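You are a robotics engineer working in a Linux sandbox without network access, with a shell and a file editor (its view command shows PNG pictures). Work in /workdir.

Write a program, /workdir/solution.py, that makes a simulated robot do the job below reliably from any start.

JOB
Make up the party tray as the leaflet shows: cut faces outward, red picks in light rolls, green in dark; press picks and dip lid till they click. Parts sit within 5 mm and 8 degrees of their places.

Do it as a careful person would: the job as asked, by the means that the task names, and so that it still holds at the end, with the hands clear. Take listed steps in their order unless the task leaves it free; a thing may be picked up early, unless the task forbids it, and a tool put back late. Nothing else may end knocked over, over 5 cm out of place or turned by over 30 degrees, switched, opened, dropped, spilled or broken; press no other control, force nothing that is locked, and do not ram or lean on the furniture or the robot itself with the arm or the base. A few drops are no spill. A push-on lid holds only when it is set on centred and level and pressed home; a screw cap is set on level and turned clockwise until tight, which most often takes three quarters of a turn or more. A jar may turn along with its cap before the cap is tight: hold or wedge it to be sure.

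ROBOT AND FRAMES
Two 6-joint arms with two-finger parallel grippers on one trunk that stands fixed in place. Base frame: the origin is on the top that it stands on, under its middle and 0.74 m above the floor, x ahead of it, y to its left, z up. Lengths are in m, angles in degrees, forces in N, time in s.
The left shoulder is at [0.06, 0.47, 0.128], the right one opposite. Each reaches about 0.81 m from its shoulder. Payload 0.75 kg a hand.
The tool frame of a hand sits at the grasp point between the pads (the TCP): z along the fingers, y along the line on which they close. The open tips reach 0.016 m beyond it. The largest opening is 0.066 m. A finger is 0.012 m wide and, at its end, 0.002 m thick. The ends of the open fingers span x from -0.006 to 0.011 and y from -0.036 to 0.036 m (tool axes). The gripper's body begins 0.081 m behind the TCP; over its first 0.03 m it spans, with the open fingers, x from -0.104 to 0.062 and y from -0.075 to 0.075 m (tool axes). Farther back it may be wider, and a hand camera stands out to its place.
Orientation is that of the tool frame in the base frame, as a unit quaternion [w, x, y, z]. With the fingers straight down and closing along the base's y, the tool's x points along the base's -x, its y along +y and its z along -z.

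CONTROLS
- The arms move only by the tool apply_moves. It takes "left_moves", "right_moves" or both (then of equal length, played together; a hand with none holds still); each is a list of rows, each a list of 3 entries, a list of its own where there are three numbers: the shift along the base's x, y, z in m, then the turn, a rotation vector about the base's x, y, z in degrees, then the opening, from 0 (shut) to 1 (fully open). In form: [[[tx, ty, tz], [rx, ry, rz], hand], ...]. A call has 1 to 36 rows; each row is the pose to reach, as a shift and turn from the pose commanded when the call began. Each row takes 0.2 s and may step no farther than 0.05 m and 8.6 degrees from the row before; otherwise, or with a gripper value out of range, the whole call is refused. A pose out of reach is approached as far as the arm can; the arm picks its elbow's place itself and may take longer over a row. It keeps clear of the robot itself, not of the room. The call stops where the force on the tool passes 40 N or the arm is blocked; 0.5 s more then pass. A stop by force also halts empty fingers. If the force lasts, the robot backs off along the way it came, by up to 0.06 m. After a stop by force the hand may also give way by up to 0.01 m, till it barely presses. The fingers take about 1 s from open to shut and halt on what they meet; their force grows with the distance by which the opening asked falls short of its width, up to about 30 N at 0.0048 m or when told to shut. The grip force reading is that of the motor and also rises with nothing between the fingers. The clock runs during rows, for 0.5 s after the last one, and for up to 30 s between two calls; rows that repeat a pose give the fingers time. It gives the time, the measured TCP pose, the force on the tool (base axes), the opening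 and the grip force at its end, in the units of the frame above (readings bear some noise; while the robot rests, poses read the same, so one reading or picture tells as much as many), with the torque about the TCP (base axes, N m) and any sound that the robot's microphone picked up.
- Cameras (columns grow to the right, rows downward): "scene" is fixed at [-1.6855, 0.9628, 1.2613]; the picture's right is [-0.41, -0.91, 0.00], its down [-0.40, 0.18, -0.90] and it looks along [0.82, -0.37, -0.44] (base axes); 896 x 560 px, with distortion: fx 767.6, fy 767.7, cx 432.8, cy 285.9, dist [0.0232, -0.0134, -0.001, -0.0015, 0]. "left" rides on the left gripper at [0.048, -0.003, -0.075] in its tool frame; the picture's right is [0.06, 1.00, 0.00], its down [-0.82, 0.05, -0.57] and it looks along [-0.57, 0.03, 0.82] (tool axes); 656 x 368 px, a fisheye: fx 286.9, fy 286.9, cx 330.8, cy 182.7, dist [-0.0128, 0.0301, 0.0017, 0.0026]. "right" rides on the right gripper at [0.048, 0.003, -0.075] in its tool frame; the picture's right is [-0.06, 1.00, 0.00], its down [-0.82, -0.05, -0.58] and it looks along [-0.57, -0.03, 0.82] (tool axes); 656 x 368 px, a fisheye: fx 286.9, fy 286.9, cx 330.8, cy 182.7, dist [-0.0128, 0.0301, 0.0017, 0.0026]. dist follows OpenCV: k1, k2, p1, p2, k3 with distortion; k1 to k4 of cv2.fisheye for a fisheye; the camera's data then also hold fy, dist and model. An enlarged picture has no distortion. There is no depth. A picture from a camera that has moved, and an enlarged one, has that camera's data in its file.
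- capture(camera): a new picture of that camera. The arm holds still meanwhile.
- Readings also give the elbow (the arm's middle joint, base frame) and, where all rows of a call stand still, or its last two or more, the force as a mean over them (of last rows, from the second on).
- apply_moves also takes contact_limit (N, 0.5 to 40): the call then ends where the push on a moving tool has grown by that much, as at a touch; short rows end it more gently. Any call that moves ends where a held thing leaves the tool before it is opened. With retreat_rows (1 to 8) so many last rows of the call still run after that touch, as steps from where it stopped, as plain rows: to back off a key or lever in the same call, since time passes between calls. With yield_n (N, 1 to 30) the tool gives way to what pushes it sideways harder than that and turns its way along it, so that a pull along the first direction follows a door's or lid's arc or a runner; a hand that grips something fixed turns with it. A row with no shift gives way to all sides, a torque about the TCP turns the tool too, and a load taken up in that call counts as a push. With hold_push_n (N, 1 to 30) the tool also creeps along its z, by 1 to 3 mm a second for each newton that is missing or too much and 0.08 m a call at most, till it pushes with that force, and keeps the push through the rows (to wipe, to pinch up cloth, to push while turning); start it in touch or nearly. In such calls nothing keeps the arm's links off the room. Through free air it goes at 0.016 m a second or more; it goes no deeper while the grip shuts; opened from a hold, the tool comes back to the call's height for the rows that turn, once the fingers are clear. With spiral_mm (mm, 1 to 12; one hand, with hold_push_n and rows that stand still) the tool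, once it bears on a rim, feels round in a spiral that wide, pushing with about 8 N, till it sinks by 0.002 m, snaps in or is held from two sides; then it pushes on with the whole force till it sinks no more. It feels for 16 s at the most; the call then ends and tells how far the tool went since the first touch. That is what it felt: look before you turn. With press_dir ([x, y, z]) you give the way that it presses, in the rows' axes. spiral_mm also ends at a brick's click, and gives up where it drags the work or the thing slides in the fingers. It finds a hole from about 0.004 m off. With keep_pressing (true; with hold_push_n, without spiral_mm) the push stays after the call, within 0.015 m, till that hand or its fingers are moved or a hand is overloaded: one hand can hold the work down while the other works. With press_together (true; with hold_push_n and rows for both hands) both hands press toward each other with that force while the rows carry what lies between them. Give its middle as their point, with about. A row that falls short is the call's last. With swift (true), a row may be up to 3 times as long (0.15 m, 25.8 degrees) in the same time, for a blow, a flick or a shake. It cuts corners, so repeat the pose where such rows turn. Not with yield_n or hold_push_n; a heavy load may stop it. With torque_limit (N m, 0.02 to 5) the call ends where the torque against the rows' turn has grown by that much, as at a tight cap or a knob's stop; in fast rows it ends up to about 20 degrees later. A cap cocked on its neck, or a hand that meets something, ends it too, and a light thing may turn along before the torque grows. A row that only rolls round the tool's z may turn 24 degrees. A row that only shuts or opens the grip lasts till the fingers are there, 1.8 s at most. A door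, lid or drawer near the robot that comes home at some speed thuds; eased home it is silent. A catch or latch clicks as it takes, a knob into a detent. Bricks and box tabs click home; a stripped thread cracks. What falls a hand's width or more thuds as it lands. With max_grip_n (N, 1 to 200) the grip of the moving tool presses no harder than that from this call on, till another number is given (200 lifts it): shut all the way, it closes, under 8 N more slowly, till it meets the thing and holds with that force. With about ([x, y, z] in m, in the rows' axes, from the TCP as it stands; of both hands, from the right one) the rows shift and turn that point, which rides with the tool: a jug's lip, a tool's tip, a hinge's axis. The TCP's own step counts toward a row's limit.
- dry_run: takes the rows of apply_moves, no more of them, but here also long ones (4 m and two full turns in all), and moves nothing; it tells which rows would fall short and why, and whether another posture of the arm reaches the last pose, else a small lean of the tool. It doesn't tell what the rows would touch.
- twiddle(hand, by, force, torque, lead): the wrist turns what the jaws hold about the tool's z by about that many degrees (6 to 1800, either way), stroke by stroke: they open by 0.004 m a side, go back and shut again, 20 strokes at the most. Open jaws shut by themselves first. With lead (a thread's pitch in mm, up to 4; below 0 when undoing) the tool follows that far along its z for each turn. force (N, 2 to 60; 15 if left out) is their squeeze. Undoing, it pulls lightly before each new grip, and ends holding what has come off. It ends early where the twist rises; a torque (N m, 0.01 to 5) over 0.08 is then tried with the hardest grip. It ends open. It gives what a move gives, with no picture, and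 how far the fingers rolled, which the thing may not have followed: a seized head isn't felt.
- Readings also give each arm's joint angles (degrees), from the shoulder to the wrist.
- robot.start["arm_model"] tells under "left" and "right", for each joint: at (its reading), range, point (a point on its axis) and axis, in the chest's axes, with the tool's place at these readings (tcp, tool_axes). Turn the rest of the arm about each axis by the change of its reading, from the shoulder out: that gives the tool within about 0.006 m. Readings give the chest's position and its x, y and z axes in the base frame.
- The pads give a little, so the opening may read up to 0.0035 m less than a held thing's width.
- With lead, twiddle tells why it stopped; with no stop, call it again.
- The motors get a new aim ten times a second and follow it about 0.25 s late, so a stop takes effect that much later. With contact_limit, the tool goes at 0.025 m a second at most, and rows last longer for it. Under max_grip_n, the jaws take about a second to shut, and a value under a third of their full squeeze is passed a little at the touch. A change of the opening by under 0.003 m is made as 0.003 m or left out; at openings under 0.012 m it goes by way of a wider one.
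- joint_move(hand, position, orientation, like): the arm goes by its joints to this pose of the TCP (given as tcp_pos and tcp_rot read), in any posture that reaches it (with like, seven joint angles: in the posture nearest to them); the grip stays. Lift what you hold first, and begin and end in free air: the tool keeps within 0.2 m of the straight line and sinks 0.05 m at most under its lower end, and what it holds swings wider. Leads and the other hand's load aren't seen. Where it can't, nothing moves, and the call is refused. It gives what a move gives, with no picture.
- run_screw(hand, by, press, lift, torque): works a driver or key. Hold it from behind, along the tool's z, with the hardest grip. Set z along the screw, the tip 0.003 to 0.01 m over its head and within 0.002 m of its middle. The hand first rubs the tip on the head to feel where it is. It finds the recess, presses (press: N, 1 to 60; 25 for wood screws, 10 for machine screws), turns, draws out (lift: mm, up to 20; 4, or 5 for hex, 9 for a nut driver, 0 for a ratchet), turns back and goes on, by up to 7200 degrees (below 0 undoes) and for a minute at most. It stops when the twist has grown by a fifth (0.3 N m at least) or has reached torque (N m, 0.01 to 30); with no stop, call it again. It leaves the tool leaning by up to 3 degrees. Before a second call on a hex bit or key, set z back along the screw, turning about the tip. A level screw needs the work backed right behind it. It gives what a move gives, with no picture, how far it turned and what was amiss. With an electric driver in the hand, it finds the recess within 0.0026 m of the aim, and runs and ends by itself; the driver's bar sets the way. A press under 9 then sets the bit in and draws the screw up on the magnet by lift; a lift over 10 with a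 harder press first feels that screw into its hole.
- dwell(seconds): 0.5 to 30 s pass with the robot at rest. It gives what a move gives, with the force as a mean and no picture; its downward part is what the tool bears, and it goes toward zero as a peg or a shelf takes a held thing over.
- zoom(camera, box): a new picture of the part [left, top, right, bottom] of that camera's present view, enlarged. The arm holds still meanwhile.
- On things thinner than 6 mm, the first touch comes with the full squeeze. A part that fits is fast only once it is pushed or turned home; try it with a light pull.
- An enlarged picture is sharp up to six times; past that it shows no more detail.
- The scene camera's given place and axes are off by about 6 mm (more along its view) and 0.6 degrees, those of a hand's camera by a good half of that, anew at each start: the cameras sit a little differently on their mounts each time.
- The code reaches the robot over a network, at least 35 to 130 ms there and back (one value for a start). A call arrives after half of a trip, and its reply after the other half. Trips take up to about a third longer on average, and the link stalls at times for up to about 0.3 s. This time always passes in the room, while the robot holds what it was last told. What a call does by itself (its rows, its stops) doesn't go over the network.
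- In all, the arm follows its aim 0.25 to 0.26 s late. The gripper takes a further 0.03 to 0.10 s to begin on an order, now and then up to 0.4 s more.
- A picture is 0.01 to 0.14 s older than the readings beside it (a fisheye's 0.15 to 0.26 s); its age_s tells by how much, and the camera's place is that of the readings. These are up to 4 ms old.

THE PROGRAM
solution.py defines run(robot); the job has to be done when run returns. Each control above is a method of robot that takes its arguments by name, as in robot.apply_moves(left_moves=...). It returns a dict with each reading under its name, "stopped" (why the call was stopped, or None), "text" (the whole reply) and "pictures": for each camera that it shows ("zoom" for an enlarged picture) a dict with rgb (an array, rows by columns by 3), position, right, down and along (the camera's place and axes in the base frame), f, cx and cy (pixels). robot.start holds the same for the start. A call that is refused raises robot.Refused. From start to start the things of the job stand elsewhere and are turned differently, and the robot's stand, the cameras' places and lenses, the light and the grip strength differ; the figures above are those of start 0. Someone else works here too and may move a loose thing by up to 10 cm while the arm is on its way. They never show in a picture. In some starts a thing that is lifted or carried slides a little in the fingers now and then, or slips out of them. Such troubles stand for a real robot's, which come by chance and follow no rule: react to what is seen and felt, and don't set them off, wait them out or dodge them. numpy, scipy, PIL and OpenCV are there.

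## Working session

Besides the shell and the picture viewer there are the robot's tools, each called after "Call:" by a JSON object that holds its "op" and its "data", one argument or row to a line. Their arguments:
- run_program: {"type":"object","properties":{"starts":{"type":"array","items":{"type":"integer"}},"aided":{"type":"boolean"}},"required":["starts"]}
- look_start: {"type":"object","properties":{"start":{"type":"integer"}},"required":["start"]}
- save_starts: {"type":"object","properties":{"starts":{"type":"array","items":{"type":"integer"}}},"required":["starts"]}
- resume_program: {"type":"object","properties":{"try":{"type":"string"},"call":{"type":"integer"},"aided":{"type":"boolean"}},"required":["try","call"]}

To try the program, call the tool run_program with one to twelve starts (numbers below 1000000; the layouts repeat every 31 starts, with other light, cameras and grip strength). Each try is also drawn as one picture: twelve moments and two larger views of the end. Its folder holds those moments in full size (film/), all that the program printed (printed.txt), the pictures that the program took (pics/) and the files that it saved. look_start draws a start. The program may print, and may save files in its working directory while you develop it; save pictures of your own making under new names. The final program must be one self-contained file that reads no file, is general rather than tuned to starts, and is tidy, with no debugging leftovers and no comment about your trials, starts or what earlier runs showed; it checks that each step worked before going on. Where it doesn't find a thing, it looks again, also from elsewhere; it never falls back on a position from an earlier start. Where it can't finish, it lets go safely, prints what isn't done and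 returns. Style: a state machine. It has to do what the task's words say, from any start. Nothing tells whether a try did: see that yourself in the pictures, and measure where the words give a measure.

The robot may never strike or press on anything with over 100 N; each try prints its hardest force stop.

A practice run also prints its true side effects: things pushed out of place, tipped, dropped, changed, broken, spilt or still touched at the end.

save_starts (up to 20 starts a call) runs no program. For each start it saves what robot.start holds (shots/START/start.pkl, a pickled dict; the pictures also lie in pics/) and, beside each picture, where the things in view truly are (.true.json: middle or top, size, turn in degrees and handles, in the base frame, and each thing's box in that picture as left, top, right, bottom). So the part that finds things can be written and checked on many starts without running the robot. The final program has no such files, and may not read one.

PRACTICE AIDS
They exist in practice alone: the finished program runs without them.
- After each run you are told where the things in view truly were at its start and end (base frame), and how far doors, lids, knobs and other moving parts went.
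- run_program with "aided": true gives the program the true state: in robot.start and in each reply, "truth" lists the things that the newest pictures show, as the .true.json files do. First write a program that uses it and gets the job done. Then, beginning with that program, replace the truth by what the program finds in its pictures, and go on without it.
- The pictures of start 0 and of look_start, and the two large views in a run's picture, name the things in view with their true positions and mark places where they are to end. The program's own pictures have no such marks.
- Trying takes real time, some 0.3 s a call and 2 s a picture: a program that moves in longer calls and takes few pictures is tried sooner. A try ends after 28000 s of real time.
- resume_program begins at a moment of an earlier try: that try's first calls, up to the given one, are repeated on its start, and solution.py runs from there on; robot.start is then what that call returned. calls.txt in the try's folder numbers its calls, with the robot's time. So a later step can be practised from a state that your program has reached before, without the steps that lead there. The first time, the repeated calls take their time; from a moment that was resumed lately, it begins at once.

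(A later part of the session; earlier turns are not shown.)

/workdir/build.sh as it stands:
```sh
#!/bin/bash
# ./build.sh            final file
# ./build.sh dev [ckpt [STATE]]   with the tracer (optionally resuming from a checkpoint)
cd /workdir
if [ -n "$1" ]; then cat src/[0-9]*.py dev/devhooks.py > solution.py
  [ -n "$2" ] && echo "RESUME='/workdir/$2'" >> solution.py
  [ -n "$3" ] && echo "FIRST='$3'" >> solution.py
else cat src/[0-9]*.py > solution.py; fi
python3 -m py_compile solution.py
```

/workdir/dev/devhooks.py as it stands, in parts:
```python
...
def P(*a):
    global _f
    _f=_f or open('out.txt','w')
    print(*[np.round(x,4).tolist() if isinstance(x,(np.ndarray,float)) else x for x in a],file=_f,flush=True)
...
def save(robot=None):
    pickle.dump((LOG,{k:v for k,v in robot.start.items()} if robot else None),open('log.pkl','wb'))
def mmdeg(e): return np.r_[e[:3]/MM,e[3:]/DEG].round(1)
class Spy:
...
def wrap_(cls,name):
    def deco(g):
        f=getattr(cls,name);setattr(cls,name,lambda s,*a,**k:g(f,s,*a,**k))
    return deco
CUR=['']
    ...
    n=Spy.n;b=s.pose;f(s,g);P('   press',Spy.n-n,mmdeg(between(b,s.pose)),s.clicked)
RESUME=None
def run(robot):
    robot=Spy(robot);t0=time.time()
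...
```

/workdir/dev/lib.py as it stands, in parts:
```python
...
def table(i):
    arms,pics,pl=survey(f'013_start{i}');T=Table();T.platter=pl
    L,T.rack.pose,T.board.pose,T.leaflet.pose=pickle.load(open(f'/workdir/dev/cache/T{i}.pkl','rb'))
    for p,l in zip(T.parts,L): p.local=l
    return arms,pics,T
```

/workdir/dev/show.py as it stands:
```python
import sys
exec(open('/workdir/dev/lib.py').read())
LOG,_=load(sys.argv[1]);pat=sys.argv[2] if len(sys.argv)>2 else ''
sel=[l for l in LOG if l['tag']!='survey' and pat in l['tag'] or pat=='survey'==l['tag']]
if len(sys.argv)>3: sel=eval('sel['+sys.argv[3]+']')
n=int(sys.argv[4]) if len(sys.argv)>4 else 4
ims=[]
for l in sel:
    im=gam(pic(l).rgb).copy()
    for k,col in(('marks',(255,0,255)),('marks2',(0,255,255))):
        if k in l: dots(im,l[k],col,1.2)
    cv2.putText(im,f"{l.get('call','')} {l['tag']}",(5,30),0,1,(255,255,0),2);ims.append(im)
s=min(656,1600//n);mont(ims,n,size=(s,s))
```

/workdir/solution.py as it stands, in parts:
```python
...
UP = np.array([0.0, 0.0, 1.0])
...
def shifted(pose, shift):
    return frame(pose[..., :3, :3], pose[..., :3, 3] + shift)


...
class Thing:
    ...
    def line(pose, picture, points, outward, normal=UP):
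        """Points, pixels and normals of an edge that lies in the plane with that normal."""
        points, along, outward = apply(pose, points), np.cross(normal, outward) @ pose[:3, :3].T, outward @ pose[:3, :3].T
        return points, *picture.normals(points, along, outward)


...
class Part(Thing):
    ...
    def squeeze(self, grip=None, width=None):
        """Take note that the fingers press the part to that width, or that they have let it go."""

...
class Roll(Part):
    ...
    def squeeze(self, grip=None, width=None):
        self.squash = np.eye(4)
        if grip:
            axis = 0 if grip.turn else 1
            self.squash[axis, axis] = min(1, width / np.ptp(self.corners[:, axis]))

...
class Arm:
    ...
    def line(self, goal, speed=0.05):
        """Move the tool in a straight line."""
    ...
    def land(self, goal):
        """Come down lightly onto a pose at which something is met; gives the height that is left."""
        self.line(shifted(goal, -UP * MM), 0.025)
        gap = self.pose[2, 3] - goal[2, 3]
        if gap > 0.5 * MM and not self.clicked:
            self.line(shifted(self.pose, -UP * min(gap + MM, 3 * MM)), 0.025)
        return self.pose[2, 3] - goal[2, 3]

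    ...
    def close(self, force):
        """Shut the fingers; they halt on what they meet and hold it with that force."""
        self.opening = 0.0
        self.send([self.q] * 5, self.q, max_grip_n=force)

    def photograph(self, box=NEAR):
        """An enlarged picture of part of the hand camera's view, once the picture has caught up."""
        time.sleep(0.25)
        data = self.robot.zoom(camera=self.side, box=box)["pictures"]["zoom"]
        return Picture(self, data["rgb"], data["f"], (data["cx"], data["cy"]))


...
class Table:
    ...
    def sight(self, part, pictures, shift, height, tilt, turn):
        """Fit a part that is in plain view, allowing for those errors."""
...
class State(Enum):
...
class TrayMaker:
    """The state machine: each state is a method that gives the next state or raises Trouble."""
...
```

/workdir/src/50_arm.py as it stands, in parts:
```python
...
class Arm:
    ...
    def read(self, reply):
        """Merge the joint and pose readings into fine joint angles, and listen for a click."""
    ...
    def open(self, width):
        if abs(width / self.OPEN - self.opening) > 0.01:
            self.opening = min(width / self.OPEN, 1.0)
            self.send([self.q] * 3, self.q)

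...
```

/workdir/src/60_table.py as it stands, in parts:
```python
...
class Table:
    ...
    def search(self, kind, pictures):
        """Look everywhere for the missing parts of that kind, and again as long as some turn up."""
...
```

View /workdir/v/a.png

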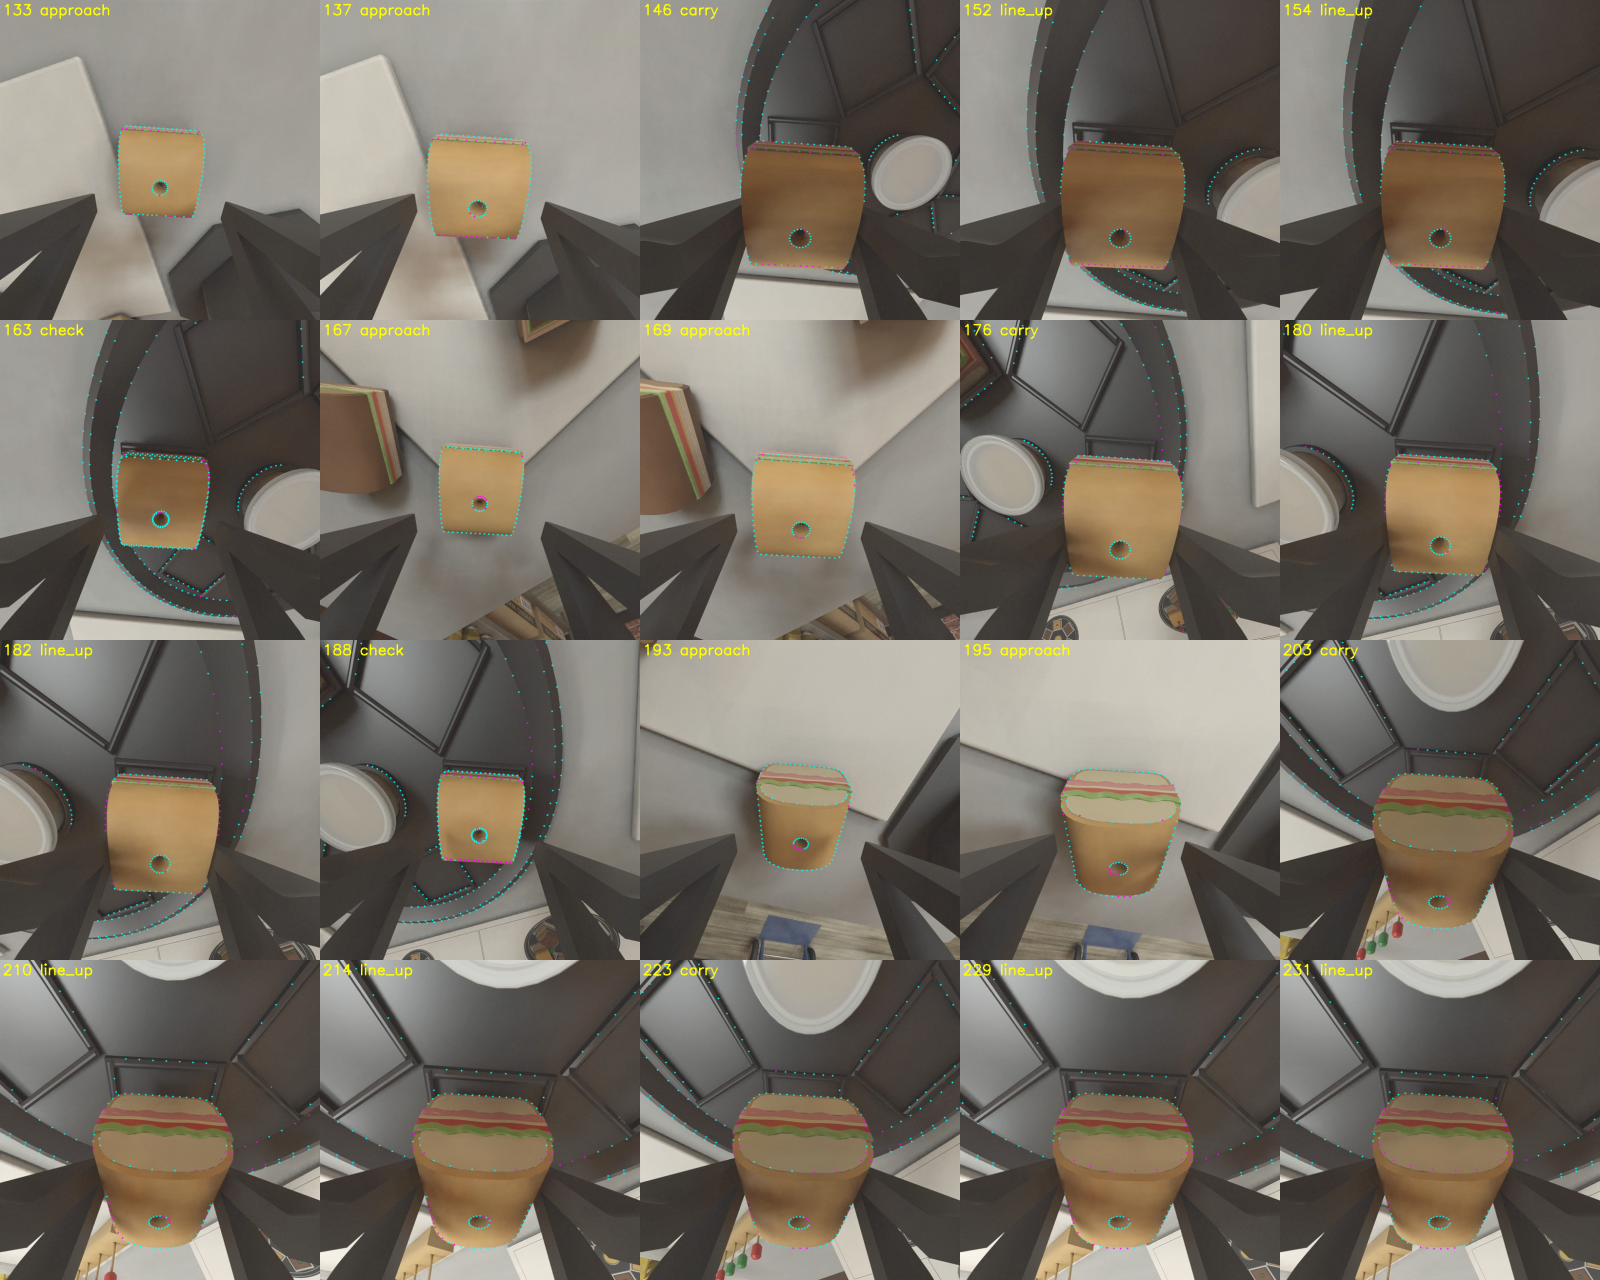

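```bash
cd /workdir && python3 - <<'E'
import re
t=open('runs/019_start3/texts.txt').read().split('## ')[1:]
for b in t:
    n=int(b.split()[0])
    if 'apply_moves' in b and (138<=n<=161 or 169<=n<=186 or 195<=n<=206 or 241<=n<=250 or 276<=n<=304 or 42<=n<=48 or 90<=n<=97):
        g=lambda k:(re.search(k+r': (.*)',b) or [0,''])[1]
        print(n,b.split('\n')[0][15:90],'|',g('clock'),g('tcp_pos'),g('_force'),g('width'),g('finger_force'))
E
```

```text
42 {'right_moves': (7, [-0.002, -0.0004, -0.0316], 1.0)} | 129.6 [0.2154, -0.1793, 0.0488] [-0.6, -0.2, 1.2] 0.066 0.1
43 {'right_moves': (5, [-0.0001, 0.0008, -0.0007], 1.0)} | 131.2 [0.2154, -0.179, 0.0468] [-0.1, 1.7, 1.8] 0.066 0.1
44 {'right_moves': (5, [0.0, 0.0, 0.0], 0.0), 'max_grip_n': 8} | 134.0 [0.2152, -0.1795, 0.0455] [-0.5, -1.2, 2.1] 0.0493 6.7
45 {'right_moves': (7, [0.0029, 0.0025, 0.0344], 0.0)} | 136.0 [0.2165, -0.179, 0.0714] [1.2, 0.8, -3.5] 0.0493 6.4
46 {'right_moves': (7, [0.0002, -0.0018, 0.0601], 0.0)} | 138.2 [0.2163, -0.1796, 0.1315] [0.4, -0.3, -4.0] 0.0493 6.4
47 {'right_moves': (17, [0.1477, 0.1916, 0.0063], 0.0)} | 142.2 [0.3641, 0.0118, 0.1412] [-6.1, -9.7, -2.7] 0.0492 6.7
48 {'right_moves': (7, [0.0055, 0.0181, -0.0303], 0.0)} | 144.2 [0.3744, 0.0312, 0.1091] [-6.4, -10.3, -3.0] 0.0492 7.0
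90 {'right_moves': (7, [-0.0011, -0.0009, -0.0298], 1.0)} | 230.4 [0.2528, -0.3604, 0.026] [-7.6, -3.6, 24.5] 0.0639 0.1
91 {'right_moves': (5, [-0.0013, 0.0004, -0.0025], 1.0)} | 232.0 [0.2544, -0.3592, 0.0256] [-7.7, -5.3, 25.2] 0.0646 0.1
92 {'right_moves': (5, [-0.0041, -0.0009, -0.0023], 1.0)} | 233.6 [0.2543, -0.3592, 0.0256] [-5.2, -4.7, 29.2] 0.0649 0.1
93 {'right_moves': (5, [-0.0025, -0.0008, -0.0021], 1.0)} | 235.2 [0.254, -0.3592, 0.0256] [-1.3, -3.2, 30.8] 0.0656 0.1
94 {'right_moves': (5, [0.0, 0.0, 0.0], 0.0), 'max_grip_n': 10} | 237.5 [0.2556, -0.3579, 0.0255] [2.8, -0.4, 22.9] 0.0567 10.1
95 {'right_moves': (7, [0.0048, 0.002, 0.031], 0.0)} | 239.5 [0.2437, -0.3642, 0.0401] [0.7, -1.3, -4.5] 0.0565 10.2
96 {'right_moves': (7, [0.0003, -0.0028, 0.0604], 0.0)} | 241.7 [0.2452, -0.366, 0.1] [0.3, 0.1, -4.0] 0.0565 10.3
97 {'right_moves': (22, [0.1217, 0.3944, 0.0237], 0.0)} | 246.7 [0.3712, 0.0295, 0.1209] [-6.2, -10.4, -2.9] 0.0565 9.6
138  {'left_moves': (7, [0.0018, 0.0039, -0.0272], 1.0)} | 319.8 [0.1386, 0.289, 0.0486] [-0.5, -0.9, 1.5] 0.066 0.2
139  {'left_moves': (5, [-0.0028, -0.001, -0.0008], 1.0)} | 321.4 [0.137, 0.2886, 0.0465] [0.4, 1.0, 3.0] 0.066 0.1
140  {'left_moves': (5, [0.0, 0.0, 0.0], 0.0), 'max_grip_n': 4} | 324.4 [0.136, 0.2887, 0.046] [-0.8, 0.4, 1.0] 0.0453 2.1
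141  {'left_moves': (7, [0.0016, -0.0025, 0.0302], 0.0)} | 326.4 [0.1368, 0.2883, 0.072] [0.8, -0.3, -4.1] 0.0453 2.1
142  {'left_moves': (7, [-0.0012, 0.0016, 0.0603], 0.0)} | 328.6 [0.136, 0.289, 0.1327] [0.5, -0.8, -3.6] 0.0453 2.6
143  {'left_moves': (19, [0.0743, -0.15, 0.0492], 0.0)} | 333.0 [0.2098, 0.1377, 0.1811] [-1.5, 4.6, -2.9] 0.0453 2.5
144  {'left_moves': (19, [0.0704, -0.1292, -0.0276], 0.0)} | 337.4 [0.2802, 0.0088, 0.1518] [-3.8, 7.8, -3.5] 0.0453 2.5
145  {'left_moves': (6, [-0.0013, -0.001, -0.0337], 0.0)} | 339.2 [0.279, 0.0068, 0.1225] [0.2, -0.7, 1.2] 0.0453 2.3
147  {'left_moves': (6, [0.0017, 0.0017, 0.0314], 0.0)} | 341.7 [0.2799, 0.0079, 0.1342] [1.1, -2.0, -2.9] 0.0453 2.2
148  {'left_moves': (7, [0.001, 0.0007, -0.0763], 0.0)} | 343.7 [0.2809, 0.0093, 0.0779] [-0.2, -0.6, 1.7] 0.0453 2.8
149  {'left_moves': (4, [-0.0021, -0.0017, -0.011], 0.0)} | 345.1 [0.2802, 0.0097, 0.0669] [-0.9, 0.5, 0.8] 0.0453 2.4
150  {'left_moves': (5, [0.0018, -0.0036, 0.0032], 0.0)} | 346.7 [0.2805, 0.008, 0.0668] [-2.1, 5.3, 0.0] 0.0453 2.1
151  {'left_moves': (5, [0.0006, 0.0024, -0.0002], 0.0)} | 348.3 [0.281, 0.0084, 0.0668] [-2.5, 3.3, 0.2] 0.0453 2.2
153  {'left_moves': (4, [0.0004, 0.0027, -0.0069], 0.0)} | 350.1 [0.281, 0.0085, 0.0629] [1.0, -1.4, 1.6] 0.0453 2.2
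155  {'left_moves': (5, [0.0001, 0.0021, -0.0002], 0.0)} | 352.1 [0.2803, 0.0125, 0.0591] [-3.7, 5.5, -1.2] 0.0453 2.5
156  {'left_moves': (5, [0.0008, -0.0094, 0.0219], 0.0)} | 353.7 [0.2835, 0.0057, 0.0657] [3.0, -5.1, -2.5] 0.0453 2.0
157  {'left_moves': (5, [-0.006, 0.0079, -0.0206], 0.0)} | 355.3 [0.2791, 0.0105, 0.0622] [0.0, 2.1, 0.0] 0.0453 1.9
158  {'left_moves': (5, [0.0043, -0.0047, 0.0041], 0.0)} | 357.0 [0.2812, 0.008, 0.0642] [-3.6, 6.8, -1.5] 0.0453 2.0
159  {'left_moves': (5, [-0.001, 0.0021, -0.0002], 0.0)} | 358.6 [0.2816, 0.0089, 0.0639] [-1.1, 3.9, -0.4] 0.0453 2.4
160  {'left_moves': (5, [-0.0024, 0.0011, -0.0169], 0.0)} | 360.2 [0.2807, 0.0092, 0.051] [0.1, -1.6, 2.7] 0.0454 2.1
161  {'left_moves': (3, [0.0, 0.0, 0.0], 0.89)} | 361.6 [0.2789, 0.0107, 0.0479] [-2.7, 4.2, -0.2] 0.0583 0.0
170  {'left_moves': (7, [0.0015, 0.004, -0.0327], 1.0)} | 377.9 [0.4773, 0.4904, 0.0566] [-2.1, -0.2, 0.9] 0.066 0.1
171  {'left_moves': (5, [0.0, 0.0, 0.0], 0.0), 'max_grip_n': 4} | 381.2 [0.4772, 0.4911, 0.0568] [-0.3, -0.5, 1.3] 0.0452 3.1
172  {'left_moves': (7, [0.0028, -0.0, 0.0381], 0.0)} | 383.2 [0.4771, 0.4915, 0.0801] [1.7, -0.6, -4.3] 0.0455 3.4
173  {'left_moves': (7, [-0.0026, -0.0004, 0.06], 0.0)} | 385.4 [0.4766, 0.4917, 0.1411] [1.6, 0.1, -3.6] 0.0457 3.7
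174  {'left_moves': (19, [-0.0655, -0.3984, 0.0025], 0.0)} | 389.8 [0.4106, 0.0948, 0.1503] [-5.7, 6.0, -2.6] 0.0456 3.2
175  {'left_moves': (6, [0.0051, 0.0045, -0.0317], 0.0)} | 391.6 [0.4158, 0.0968, 0.1251] [0.1, -0.1, 2.3] 0.0456 3.6
177  {'left_moves': (6, [-0.0045, -0.0018, 0.0303], 0.0)} | 394.1 [0.4158, 0.0968, 0.1384] [6.3, -5.9, -1.2] 0.0455 3.4
178  {'left_moves': (7, [-0.0019, -0.0023, -0.0728], 0.0)} | 396.1 [0.4139, 0.0968, 0.0804] [0.4, -0.5, 2.2] 0.0457 4.3
179  {'left_moves': (4, [0.0007, -0.0003, -0.0089], 0.0)} | 397.5 [0.4132, 0.0963, 0.0723] [1.2, -0.2, 1.3] 0.0456 4.2
181  {'left_moves': (4, [0.0018, -0.0015, 0.0012], 0.0)} | 399.3 [0.4136, 0.096, 0.0709] [-5.2, 4.7, -0.9] 0.0455 3.0
183  {'left_moves': (5, [0.0002, 0.0004, 0.0007], 0.0)} | 401.3 [0.4143, 0.0961, 0.0717] [-4.8, 5.2, -2.0] 0.0457 3.9
184  {'left_moves': (5, [-0.0014, 0.0013, -0.0162], 0.0)} | 402.9 [0.4132, 0.0941, 0.0603] [1.8, -1.8, 3.7] 0.0454 3.1
185  {'left_moves': (4, [0.0001, 0.0, -0.0016], 0.0)} | 404.4 [0.4131, 0.0941, 0.0599] [-0.4, 0.1, 3.2] 0.0452 2.5
186  {'left_moves': (3, [0.0, 0.0, 0.0], 0.89)} | 405.8 [0.4131, 0.0945, 0.0578] [0.6, -0.5, 1.9] 0.0582 0.0
196  {'left_moves': (7, [-0.0017, -0.0002, -0.0241], 1.0)} | 424.3 [0.253, 0.5199, 0.0454] [0.9, 0.1, 2.5] 0.066 0.0
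197  {'left_moves': (5, [0.0, 0.0, 0.0], 0.0), 'max_grip_n': 4} | 427.3 [0.2526, 0.5198, 0.0444] [-0.4, 0.4, 1.4] 0.0502 2.7
198  {'left_moves': (7, [0.003, 0.0006, 0.0304], 0.0)} | 429.3 [0.2512, 0.5188, 0.0691] [1.1, 1.7, -4.7] 0.0502 2.5
199  {'left_moves': (7, [-0.0015, -0.0018, 0.0603], 0.0)} | 431.5 [0.2518, 0.5183, 0.1296] [0.8, -0.6, -3.5] 0.0502 3.1
200  {'left_moves': (19, [0.2209, -0.2059, 0.0635], 0.0)} | 435.9 [0.4735, 0.3164, 0.1924] [-6.5, 3.4, -2.4] 0.0502 2.4
201  {'left_moves': (19, [-0.0647, -0.3587, -0.0416], 0.0)} | 440.3 [0.4123, -0.0424, 0.1481] [-6.7, 9.2, -3.6] 0.0501 3.0
202  {'left_moves': (6, [-0.0026, -0.0011, -0.0137], 0.0)} | 442.2 [0.4102, -0.044, 0.1154] [8.8, -12.3, 1.0] 0.0502 3.1
204  {'left_moves': (6, [0.0007, 0.0006, 0.0129], 0.0)} | 444.6 [0.4099, -0.0434, 0.1481] [-6.1, 9.9, -2.5] 0.0501 2.2
205  {'left_moves': (7, [0.0092, -0.0125, -0.0493], 0.0)} | 446.6 [0.4185, -0.0559, 0.099] [-3.4, 3.8, 0.4] 0.0502 2.9
206  {'left_moves': (6, [0.0032, -0.0002, -0.0056], 0.0)} | 448.4 [0.4189, -0.056, 0.0715] [7.5, -10.3, -1.7] 0.0502 2.9
242  {'left_moves': (7, [-0.0003, 0.0005, -0.0245], 1.0)} | 504.0 [0.3714, 0.4332, 0.0597] [0.4, -0.5, 2.2] 0.066 0.1
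243  {'left_moves': (5, [-0.0006, -0.0007, -0.0019], 1.0)} | 505.6 [0.369, 0.4333, 0.0563] [1.3, 0.0, 1.9] 0.066 0.1
244  {'left_moves': (5, [0.0045, -0.0004, 0.0041], 1.0)} | 507.2 [0.3706, 0.4323, 0.0572] [-4.7, 1.6, -0.4] 0.066 0.1
245  {'left_moves': (5, [0.0, 0.0, 0.0], 0.0), 'max_grip_n': 4} | 510.2 [0.3715, 0.4322, 0.0575] [-3.8, 0.8, 0.9] 0.0444 3.3
246  {'left_moves': (7, [0.0001, -0.0011, 0.0311], 0.0)} | 512.2 [0.3695, 0.4322, 0.0822] [1.5, 0.4, -4.3] 0.0443 3.0
247  {'left_moves': (7, [-0.0023, -0.0002, 0.0601], 0.0)} | 514.4 [0.3688, 0.431, 0.1415] [1.8, 0.0, -2.7] 0.0443 3.0
248  {'left_moves': (18, [-0.0475, -0.3393, 0.0073], 0.0)} | 518.6 [0.3244, 0.0946, 0.1534] [-3.7, 5.0, -2.2] 0.0443 3.6
249  {'left_moves': (6, [0.0001, 0.0002, -0.0341], 0.0)} | 520.4 [0.3262, 0.0926, 0.1245] [1.0, -0.1, 1.8] 0.0443 3.2
277  {'left_moves': (6, [0.0026, 0.0012, -0.0227], 1.0)} | 562.7 [0.5328, 0.3142, 0.0513] [0.3, -0.1, 1.7] 0.066 0.1
278  {'left_moves': (5, [-0.0005, 0.0002, -0.003], 1.0)} | 564.4 [0.5313, 0.3135, 0.0484] [0.8, -1.0, 2.2] 0.066 0.0
279  {'left_moves': (5, [0.0012, 0.0019, -0.0], 1.0)} | 566.0 [0.5319, 0.3149, 0.0461] [-0.4, 0.0, 2.7] 0.066 0.0
280  {'left_moves': (5, [0.002, -0.0018, 0.0159], 1.0)} | 567.6 [0.5312, 0.3148, 0.0479] [4.7, -1.8, -2.2] 0.066 0.1
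281  {'left_moves': (5, [0.0, 0.0, 0.0], 0.0), 'max_grip_n': 4} | 570.4 [0.5316, 0.3137, 0.0495] [3.0, -1.5, 0.7] 0.0483 3.5
282  {'left_moves': (7, [0.0009, 0.0005, 0.028], 0.0)} | 572.4 [0.5307, 0.3152, 0.0724] [1.7, -1.7, -4.9] 0.0482 3.0
283  {'left_moves': (9, [-0.0049, 0.001, 0.0999], 0.0)} | 575.0 [0.5315, 0.3162, 0.172] [2.0, -1.2, -3.0] 0.0481 3.0
284  {'left_moves': (24, [-0.029, -0.1376, -0.0151], 0.0)} | 580.4 [0.502, 0.1808, 0.171] [-7.4, 4.2, -3.0] 0.0482 2.8
285  {'left_moves': (24, [-0.0732, -0.1252, -0.0062], 0.0)} | 585.8 [0.4288, 0.0552, 0.1655] [-4.4, 5.3, -2.3] 0.0482 2.7
286  {'left_moves': (24, [-0.1112, -0.101, -0.0107], 0.0)} | 591.2 [0.319, -0.0481, 0.1533] [1.2, -3.1, 1.4] 0.0465 3.3
287  {'left_moves': (6, [0.0082, -0.0118, -0.0284], 0.0)} | 593.0 [0.3236, -0.059, 0.1253] [-4.4, 8.9, -1.4] 0.0465 3.5
289  {'left_moves': (7, [-0.0016, -0.0008, -0.0223], 0.0)} | 595.7 [0.3258, -0.0583, 0.0866] [6.8, -12.8, -0.2] 0.0464 2.8
290  {'left_moves': (4, [-0.003, -0.0017, -0.0083], 0.0)} | 597.1 [0.3231, -0.0581, 0.0787] [5.7, -13.3, 0.5] 0.0465 3.4
291  {'left_moves': (5, [0.0008, -0.0017, -0.0162], 0.0)} | 598.8 [0.323, -0.0592, 0.0785] [-3.8, 8.7, -1.5] 0.0464 3.6
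293  {'left_moves': (4, [0.0006, 0.0021, -0.0019], 0.0)} | 600.6 [0.3236, -0.0596, 0.0779] [0.0, 0.5, 0.9] 0.0465 3.5
294  {'left_moves': (5, [-0.0014, 0.0005, -0.0002], 0.0)} | 602.2 [0.3224, -0.0582, 0.0765] [-5.2, 9.7, -2.5] 0.0465 2.9
295  {'left_moves': (5, [0.0038, -0.0004, 0.0003], 0.0)} | 603.8 [0.3234, -0.0595, 0.0763] [-2.8, 6.4, -0.9] 0.0465 3.4
297  {'left_moves': (5, [-0.0003, 0.0007, 0.0221], 0.0)} | 605.8 [0.3226, -0.059, 0.0812] [4.6, -9.2, -1.2] 0.0466 3.7
298  {'left_moves': (5, [0.0019, 0.0004, -0.0201], 0.0)} | 607.5 [0.3245, -0.0582, 0.0757] [0.7, -2.5, 0.4] 0.0465 3.5
299  {'left_moves': (5, [-0.0012, -0.0025, 0.0259], 0.0)} | 609.0 [0.3244, -0.0607, 0.0909] [-0.7, 3.3, -3.3] 0.0466 4.7
300  {'left_moves': (5, [-0.0015, 0.0031, -0.0325], 0.0)} | 611.2 [0.3236, -0.0587, 0.0744] [-1.7, 1.5, 1.5] 0.0451 2.7
301  {'left_moves': (5, [-0.0015, -0.0008, 0.0238], 0.0)} | 612.9 [0.3233, -0.0566, 0.0782] [1.1, -0.8, -3.4] 0.0455 3.2
302  {'left_moves': (6, [-0.0008, -0.0006, 0.0144], 0.0)} | 614.8 [0.3237, -0.0585, 0.1107] [-4.9, 10.6, -2.7] 0.0455 3.9
303  {'left_moves': (6, [0.0019, 0.0019, 0.0282], 0.0)} | 617.1 [0.3243, -0.0596, 0.1332] [3.7, -7.6, 1.9] 0.0243 0.0
304  {'left_moves': (3, [0.0, 0.0, 0.0], 0.58)} | 618.6 [0.3242, -0.0597, 0.1363] [2.9, -6.3, 2.8] 0.0383 0.1
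```

```bash
cd /workdir && grep -h -i -E "mass|weight|kg" -r shots/3/*.json shots/3/pics/*.json 2>/dev/null | head -3; cat shots/3/pics/000_scene.true.json | head -c 1500; sed -n 1,30p runs/019_start3/texts.txt
```

```text
{"time_s": 0.0, "things": [{"name": "party platter", "centre": [0.373, 0.026, 0.008], "size": [0.292, 0.292, 0.016], "yaw": -86.0, "tilt": 0, "foot_top_z": [0.0, 0.016], "box": [355, 217, 510, 345]}, {"name": "ham hoagie portion", "centre": [0.253, 0.515, 0.035], "size": [0.056, 0.05, 0.056], "yaw": -163.0, "tilt": 16, "foot_top_z": [-0.001, 0.071], "box": [116, 289, 172, 334]}, {"name": "turkey hoagie portion", "centre": [0.369, 0.432, 0.038], "size": [0.056, 0.05, 0.056], "yaw": -113.0, "tilt": 0, "foot_top_z": [0.01, 0.066], "box": [191, 237, 240, 281]}, {"name": "ham hoagie portion", "centre": [0.476, 0.487, 0.038], "size": [0.056, 0.05, 0.056], "yaw": 43.0, "tilt": 0, "foot_top_z": [0.01, 0.066], "box": [185, 196, 229, 237]}, {"name": "turkey hoagie portion", "centre": [0.517, 0.401, 0.034], "size": [0.056, 0.05, 0.056], "yaw": 131.0, "tilt": 11, "foot_top_z": [-0.001, 0.069], "box": [237, 185, 276, 224]}, {"name": "ham hoagie portion", "centre": [0.143, 0.296, 0.028], "size": [0.056, 0.05, 0.056], "yaw": 74.0, "tilt": 0, "foot_top_z": [0.0, 0.056], "box": [225, 357, 280, 405]}, {"name": "turkey hoagie portion", "centre": [0.534, 0.313, 0.028], "size": [0.056, 0.05, 0.056], "yaw": -56.0, "tilt": 0, "foot_top_z": [0.0, 0.056], "box": [283, 182, 320, 222]}, {"name": "honey mustard dip", "centre": [0.211, -0.18, 0.03], "size": [0.052, 0.052, 0.04], "yaw": 39.0, "tilt": 0, "foot_top_z": [0.01, 0.05], "box": [538, 337, 573, 373]}, {"name": "bead pick", "centre": [0.463, -0.18## 1 apply_moves {'left_moves': (20, [-0.0529, 0.3557, -0.0089], 1.0)}
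clock: 4.7
left_tcp_pos: [0.2606, 0.5205, 0.2586]
left_force: [3.9, 1.9, 2.5]
left_wrist_torque: [-0.06, 0.18, 0.01]
left_gripper_width: 0.066
left_finger_force: 0.2
## 2 apply_moves {'left_moves': (6, [-0.0003, -0.0004, 0.0045], 1.0)}
clock: 6.5
left_tcp_pos: [0.2589, 0.5198, 0.2598]
left_force: [1.8, 0.4, -0.2]
left_wrist_torque: [0.06, 0.06, -0.04]
left_gripper_width: 0.066
left_finger_force: 0.1
## 3 apply_moves {'right_moves': (23, [-0.0762, -0.409, 0.0445], 1.0)}
clock: 11.8
right_tcp_pos: [0.2592, -0.5179, 0.2601]
right_force: [3.7, -1.9, 2.4]
right_wrist_torque: [0.01, -0.13, 0.05]
right_gripper_width: 0.066
right_finger_force: 0.1
## 4 apply_moves {'left_moves': (12, [0.1515, -0.0301, 0.0687], 1.0)}
clock: 14.9
left_tcp_pos: [0.4096, 0.4887, 0.3301]
left_force: [-5.2, -0.4, -4.7]
left_wrist_torque: [-0.05, -0.15, -0.01]
left_gripper_width: 0.066
left_finger_force: 0.1
## 5 zoom {'camera': 'left', 'box': [110, 0, 550, 120]}
## 6 apply_moves {'left_moves': (13, [-0.0029, -0.0082, 0.0031], 1.0)}
```

```bash
cd /workdir && ls runs/019_start3 | head -30; sed -n '40,46p' runs/019_start3/calls.txt | cut -c1-400; python3 dev/show.py 019 "" 44:56 4
```

```text
calls.txt
ckpt_114.pkl
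ckpt_129.pkl
ckpt_163.pkl
ckpt_188.pkl
ckpt_235.pkl
ckpt_268.pkl
ckpt_303.pkl
ckpt_304.pkl
ckpt_338.pkl
ckpt_36.pkl
ckpt_371.pkl
ckpt_372.pkl
ckpt_405.pkl
ckpt_411.pkl
ckpt_445.pkl
ckpt_478.pkl
ckpt_81.pkl
film
film.png
log.pkl
out.txt
pics
printed.txt
solution.py
texts.txt
40 127.1 s apply_moves
41 127.5 s zoom
42 129.6 s apply_moves
43 131.2 s apply_moves
44 134.0 s apply_moves
45 136.0 s apply_moves
46 138.2 s apply_moves
```

View /workdir/v/a.png

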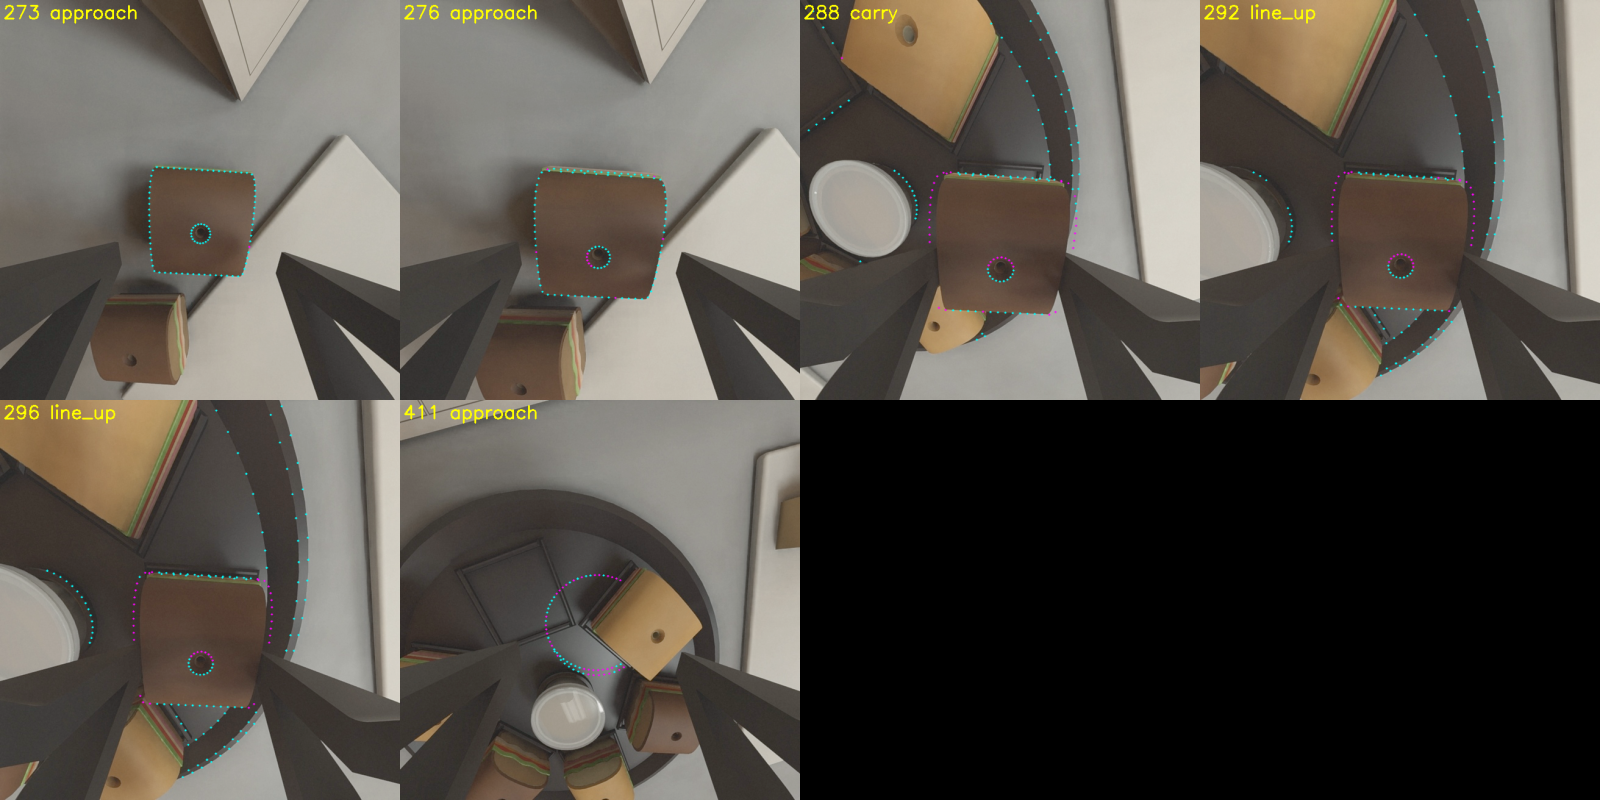

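```bash
cd /workdir && python3 - <<'E'
s=open('dev/devhooks.py').read()
s=s.replace("RESUME=None\n","""SENT=[]
@wrap_(Arm,'send')
def _(f,s,aims,start,**k):
    q0=s.q
    try: f(s,aims,start,**k)
    finally: SENT.append(dict(n=Spy.n,side=s.side,aims=np.array(aims),start=start,q0=q0,q=s.q,force=s.force,k=k,state=CUR[0],width=s.width))
RESUME=None
""")
s=s.replace("open('log.pkl','wb'))","open('log.pkl','wb'));pickle.dump(SENT,open('sent.pkl','wb'))")
open('dev/devhooks.py','w').write(s)
E
cat > dev/x1.py <<'E'

def _exp(s):
    arm,part=s.arm,s.part
    home=arm.pose
    def watch(tag,n):
        for k in range(n):
            r=arm.robot.dwell(seconds=4);arm.read(r);P(tag,r['clock'],arm.width,r[arm.side+'_finger_force'])
            part.squeeze(s.move.grip,arm.width)
            try: s.table.sight(part,[arm.photograph()],0.003,0.003,0.04,0.03)
            except Trouble as t: P(t)
    watch('4N',3)
    arm.close(5);watch('5N',3)
    arm.close(6);watch('6N',3)
    arm.line(shifted(arm.pose,[0.05,0,0.03]),0.1);arm.line(home,0.1);watch('6N',1)
    arm.land(shifted(home,-UP*0.018));arm.open(.062);arm.line(shifted(home,UP*.03));arm.photograph()
    return State.DONE
TrayMaker.carry=_exp
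E
./build.sh dev runs/019_start3/ckpt_163.pkl && cat dev/x1.py >> solution.py
```

```text
(no output)
```

Call:
{"op": "resume_program", "data": {
  "try": "019_start3",
  "call": 163
}}

```text
start 3: the program ran to its end; ended at 474 s after 48 calls; force stops 0; side effects: none; picture: runs/020_start3/film.png
truly, at the start (base frame, m): party platter middle [0.373, 0.026, 0.008], turned -86.0 degrees; ham hoagie portion middle [0.253, 0.515, 0.035], turned -163.0 degrees; turkey hoagie portion middle [0.369, 0.432, 0.038], turned -113.0 degrees; ham hoagie portion middle [0.476, 0.487, 0.038], turned 43.0 degrees; turkey hoagie portion middle [0.517, 0.401, 0.034], turned 131.0 degrees; ham hoagie portion middle [0.143, 0.296, 0.028], turned 74.0 degrees; turkey hoagie portion middle [0.534, 0.313, 0.028], turned -56.0 degrees; honey mustard dip middle [0.211, -0.18, 0.03], turned 39.0 degrees; bead pick middle [0.463, -0.189, 0.046], turned -91.0 degrees; bead pick middle [0.462, -0.231, 0.046], turned -91.0 degrees; bead pick middle [0.461, -0.315, 0.046], turned -91.0 degrees; bead pick middle [0.462, -0.273, 0.046], turned -91.0 degrees; bead pick middle [0.461, -0.357, 0.046], turned -91.0 degrees; bead pick middle [0.461, -0.399, 0.046], turned -91.0 degrees; dip lid middle [0.248, -0.357, 0.015], turned 59.0 degrees; cutting board middle [0.346, -0.292, 0.016], turned -91.0 degrees
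truly, at the end (base frame, m): party platter middle [0.373, 0.026, 0.008], turned -86.0 degrees; ham hoagie portion middle [0.253, 0.515, 0.035], turned -163.0 degrees; turkey hoagie portion middle [0.369, 0.432, 0.038], turned -113.0 degrees; ham hoagie portion middle [0.475, 0.486, 0.038], turned 42.0 degrees; turkey hoagie portion middle [0.517, 0.401, 0.034], turned 131.0 degrees; ham hoagie portion middle [0.285, 0.021, 0.032], turned -87.0 degrees; turkey hoagie portion middle [0.534, 0.313, 0.028], turned -56.0 degrees; honey mustard dip middle [0.372, 0.026, 0.024], turned -26.0 degrees; bead pick middle [0.46, -0.19, 0.046], turned -91.0 degrees; bead pick middle [0.46, -0.232, 0.046], turned -91.0 degrees; bead pick middle [0.459, -0.316, 0.046], turned -91.0 degrees; bead pick middle [0.459, -0.274, 0.046], turned -91.0 degrees; bead pick middle [0.458, -0.358, 0.046], turned -91.0 degrees; bead pick middle [0.458, -0.4, 0.046], turned -91.0 degrees; dip lid middle [0.372, 0.026, 0.042], turned 32.0 degrees; cutting board middle [0.334, 0.362, 0.005], turned -89.0 degrees
```

```bash
cd /workdir && cat runs/020_start3/out.txt | cut -c1-150; python3 dev/show.py 020 "" 0:16 5
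```

```text
===== #163 light roll left at [0.465, 0.489, 0.038] tilt 0 grip 0 lean 0 cost 0.0 place 4
APPROACH #163 t0
   fit light roll 0.83/83 [-1.0, -0.4, 0.1, -0.5, 0.7, -0.6] 
   trim 2 [0.9, -1.3, 0.4, 0.1, -0.3, 0.1]
   fit light roll 0.90/179 [0.2, 0.2, -0.2, 0.4, -0.4, -0.1] 
GRASP #171 t379
   trim 1 [0.2, 0.0, 0.7, -0.2, -0.0, 0.0]
   width 0.0444
4N 392.8 0.0444 2.5
   fit light roll 0.65/53 [0.2, 0.3, -0.2, -1.5, 1.0, -0.5] 
4N 397.8 0.0444 2.6
   fit light roll 0.68/56 [0.0, -0.1, -0.0, -0.5, -0.1, -0.2] 
4N 402.8 0.0444 2.7
   fit light roll 0.69/56 [0.0, -0.0, 0.0, -0.1, -0.0, -0.1] 
5N 409.4 0.044 3.4
   fit light roll 0.68/56 [0.0, -0.1, -0.4, -0.1, -0.1, 0.0] 
5N 414.5 0.044 3.3
   fit light roll 0.70/57 [0.1, -0.1, -0.0, -0.2, -0.2, -0.1] 
5N 419.5 0.044 3.7
   fit light roll 0.68/56 [-0.0, 0.0, 0.0, -0.0, 0.0, 0.0] 
6N 426.1 0.043 4.3
   fit light roll 0.68/56 [-0.1, 0.1, -0.5, 0.3, 0.2, 0.1] 
6N 431.1 0.043 4.5
   fit light roll 0.67/55 [-0.0, 0.0, 0.0, 0.0, 0.1, -0.0] 
6N 436.1 0.043 4.7
   fit light roll 0.65/53 [-0.0, 0.0, -0.0, 0.1, 0.0, 0.1] 
6N 444.3 0.043 4.1
   fit light roll 0.67/55 [-0.0, 0.0, 0.0, 0.1, 0.1, -0.0] 
   land 1 [1.2, -1.5, -0.6, -0.1, -0.0, -0.1] [0.1, -0.5, 2.1] False
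!!!!! SETBACK #203 the light roll has slid in the fingers
   land 1 [0.4, -0.6, 0.4, -0.0, -0.2, 0.2] [-0.5, -0.8, 1.9] False
END 211 474.4 125
```

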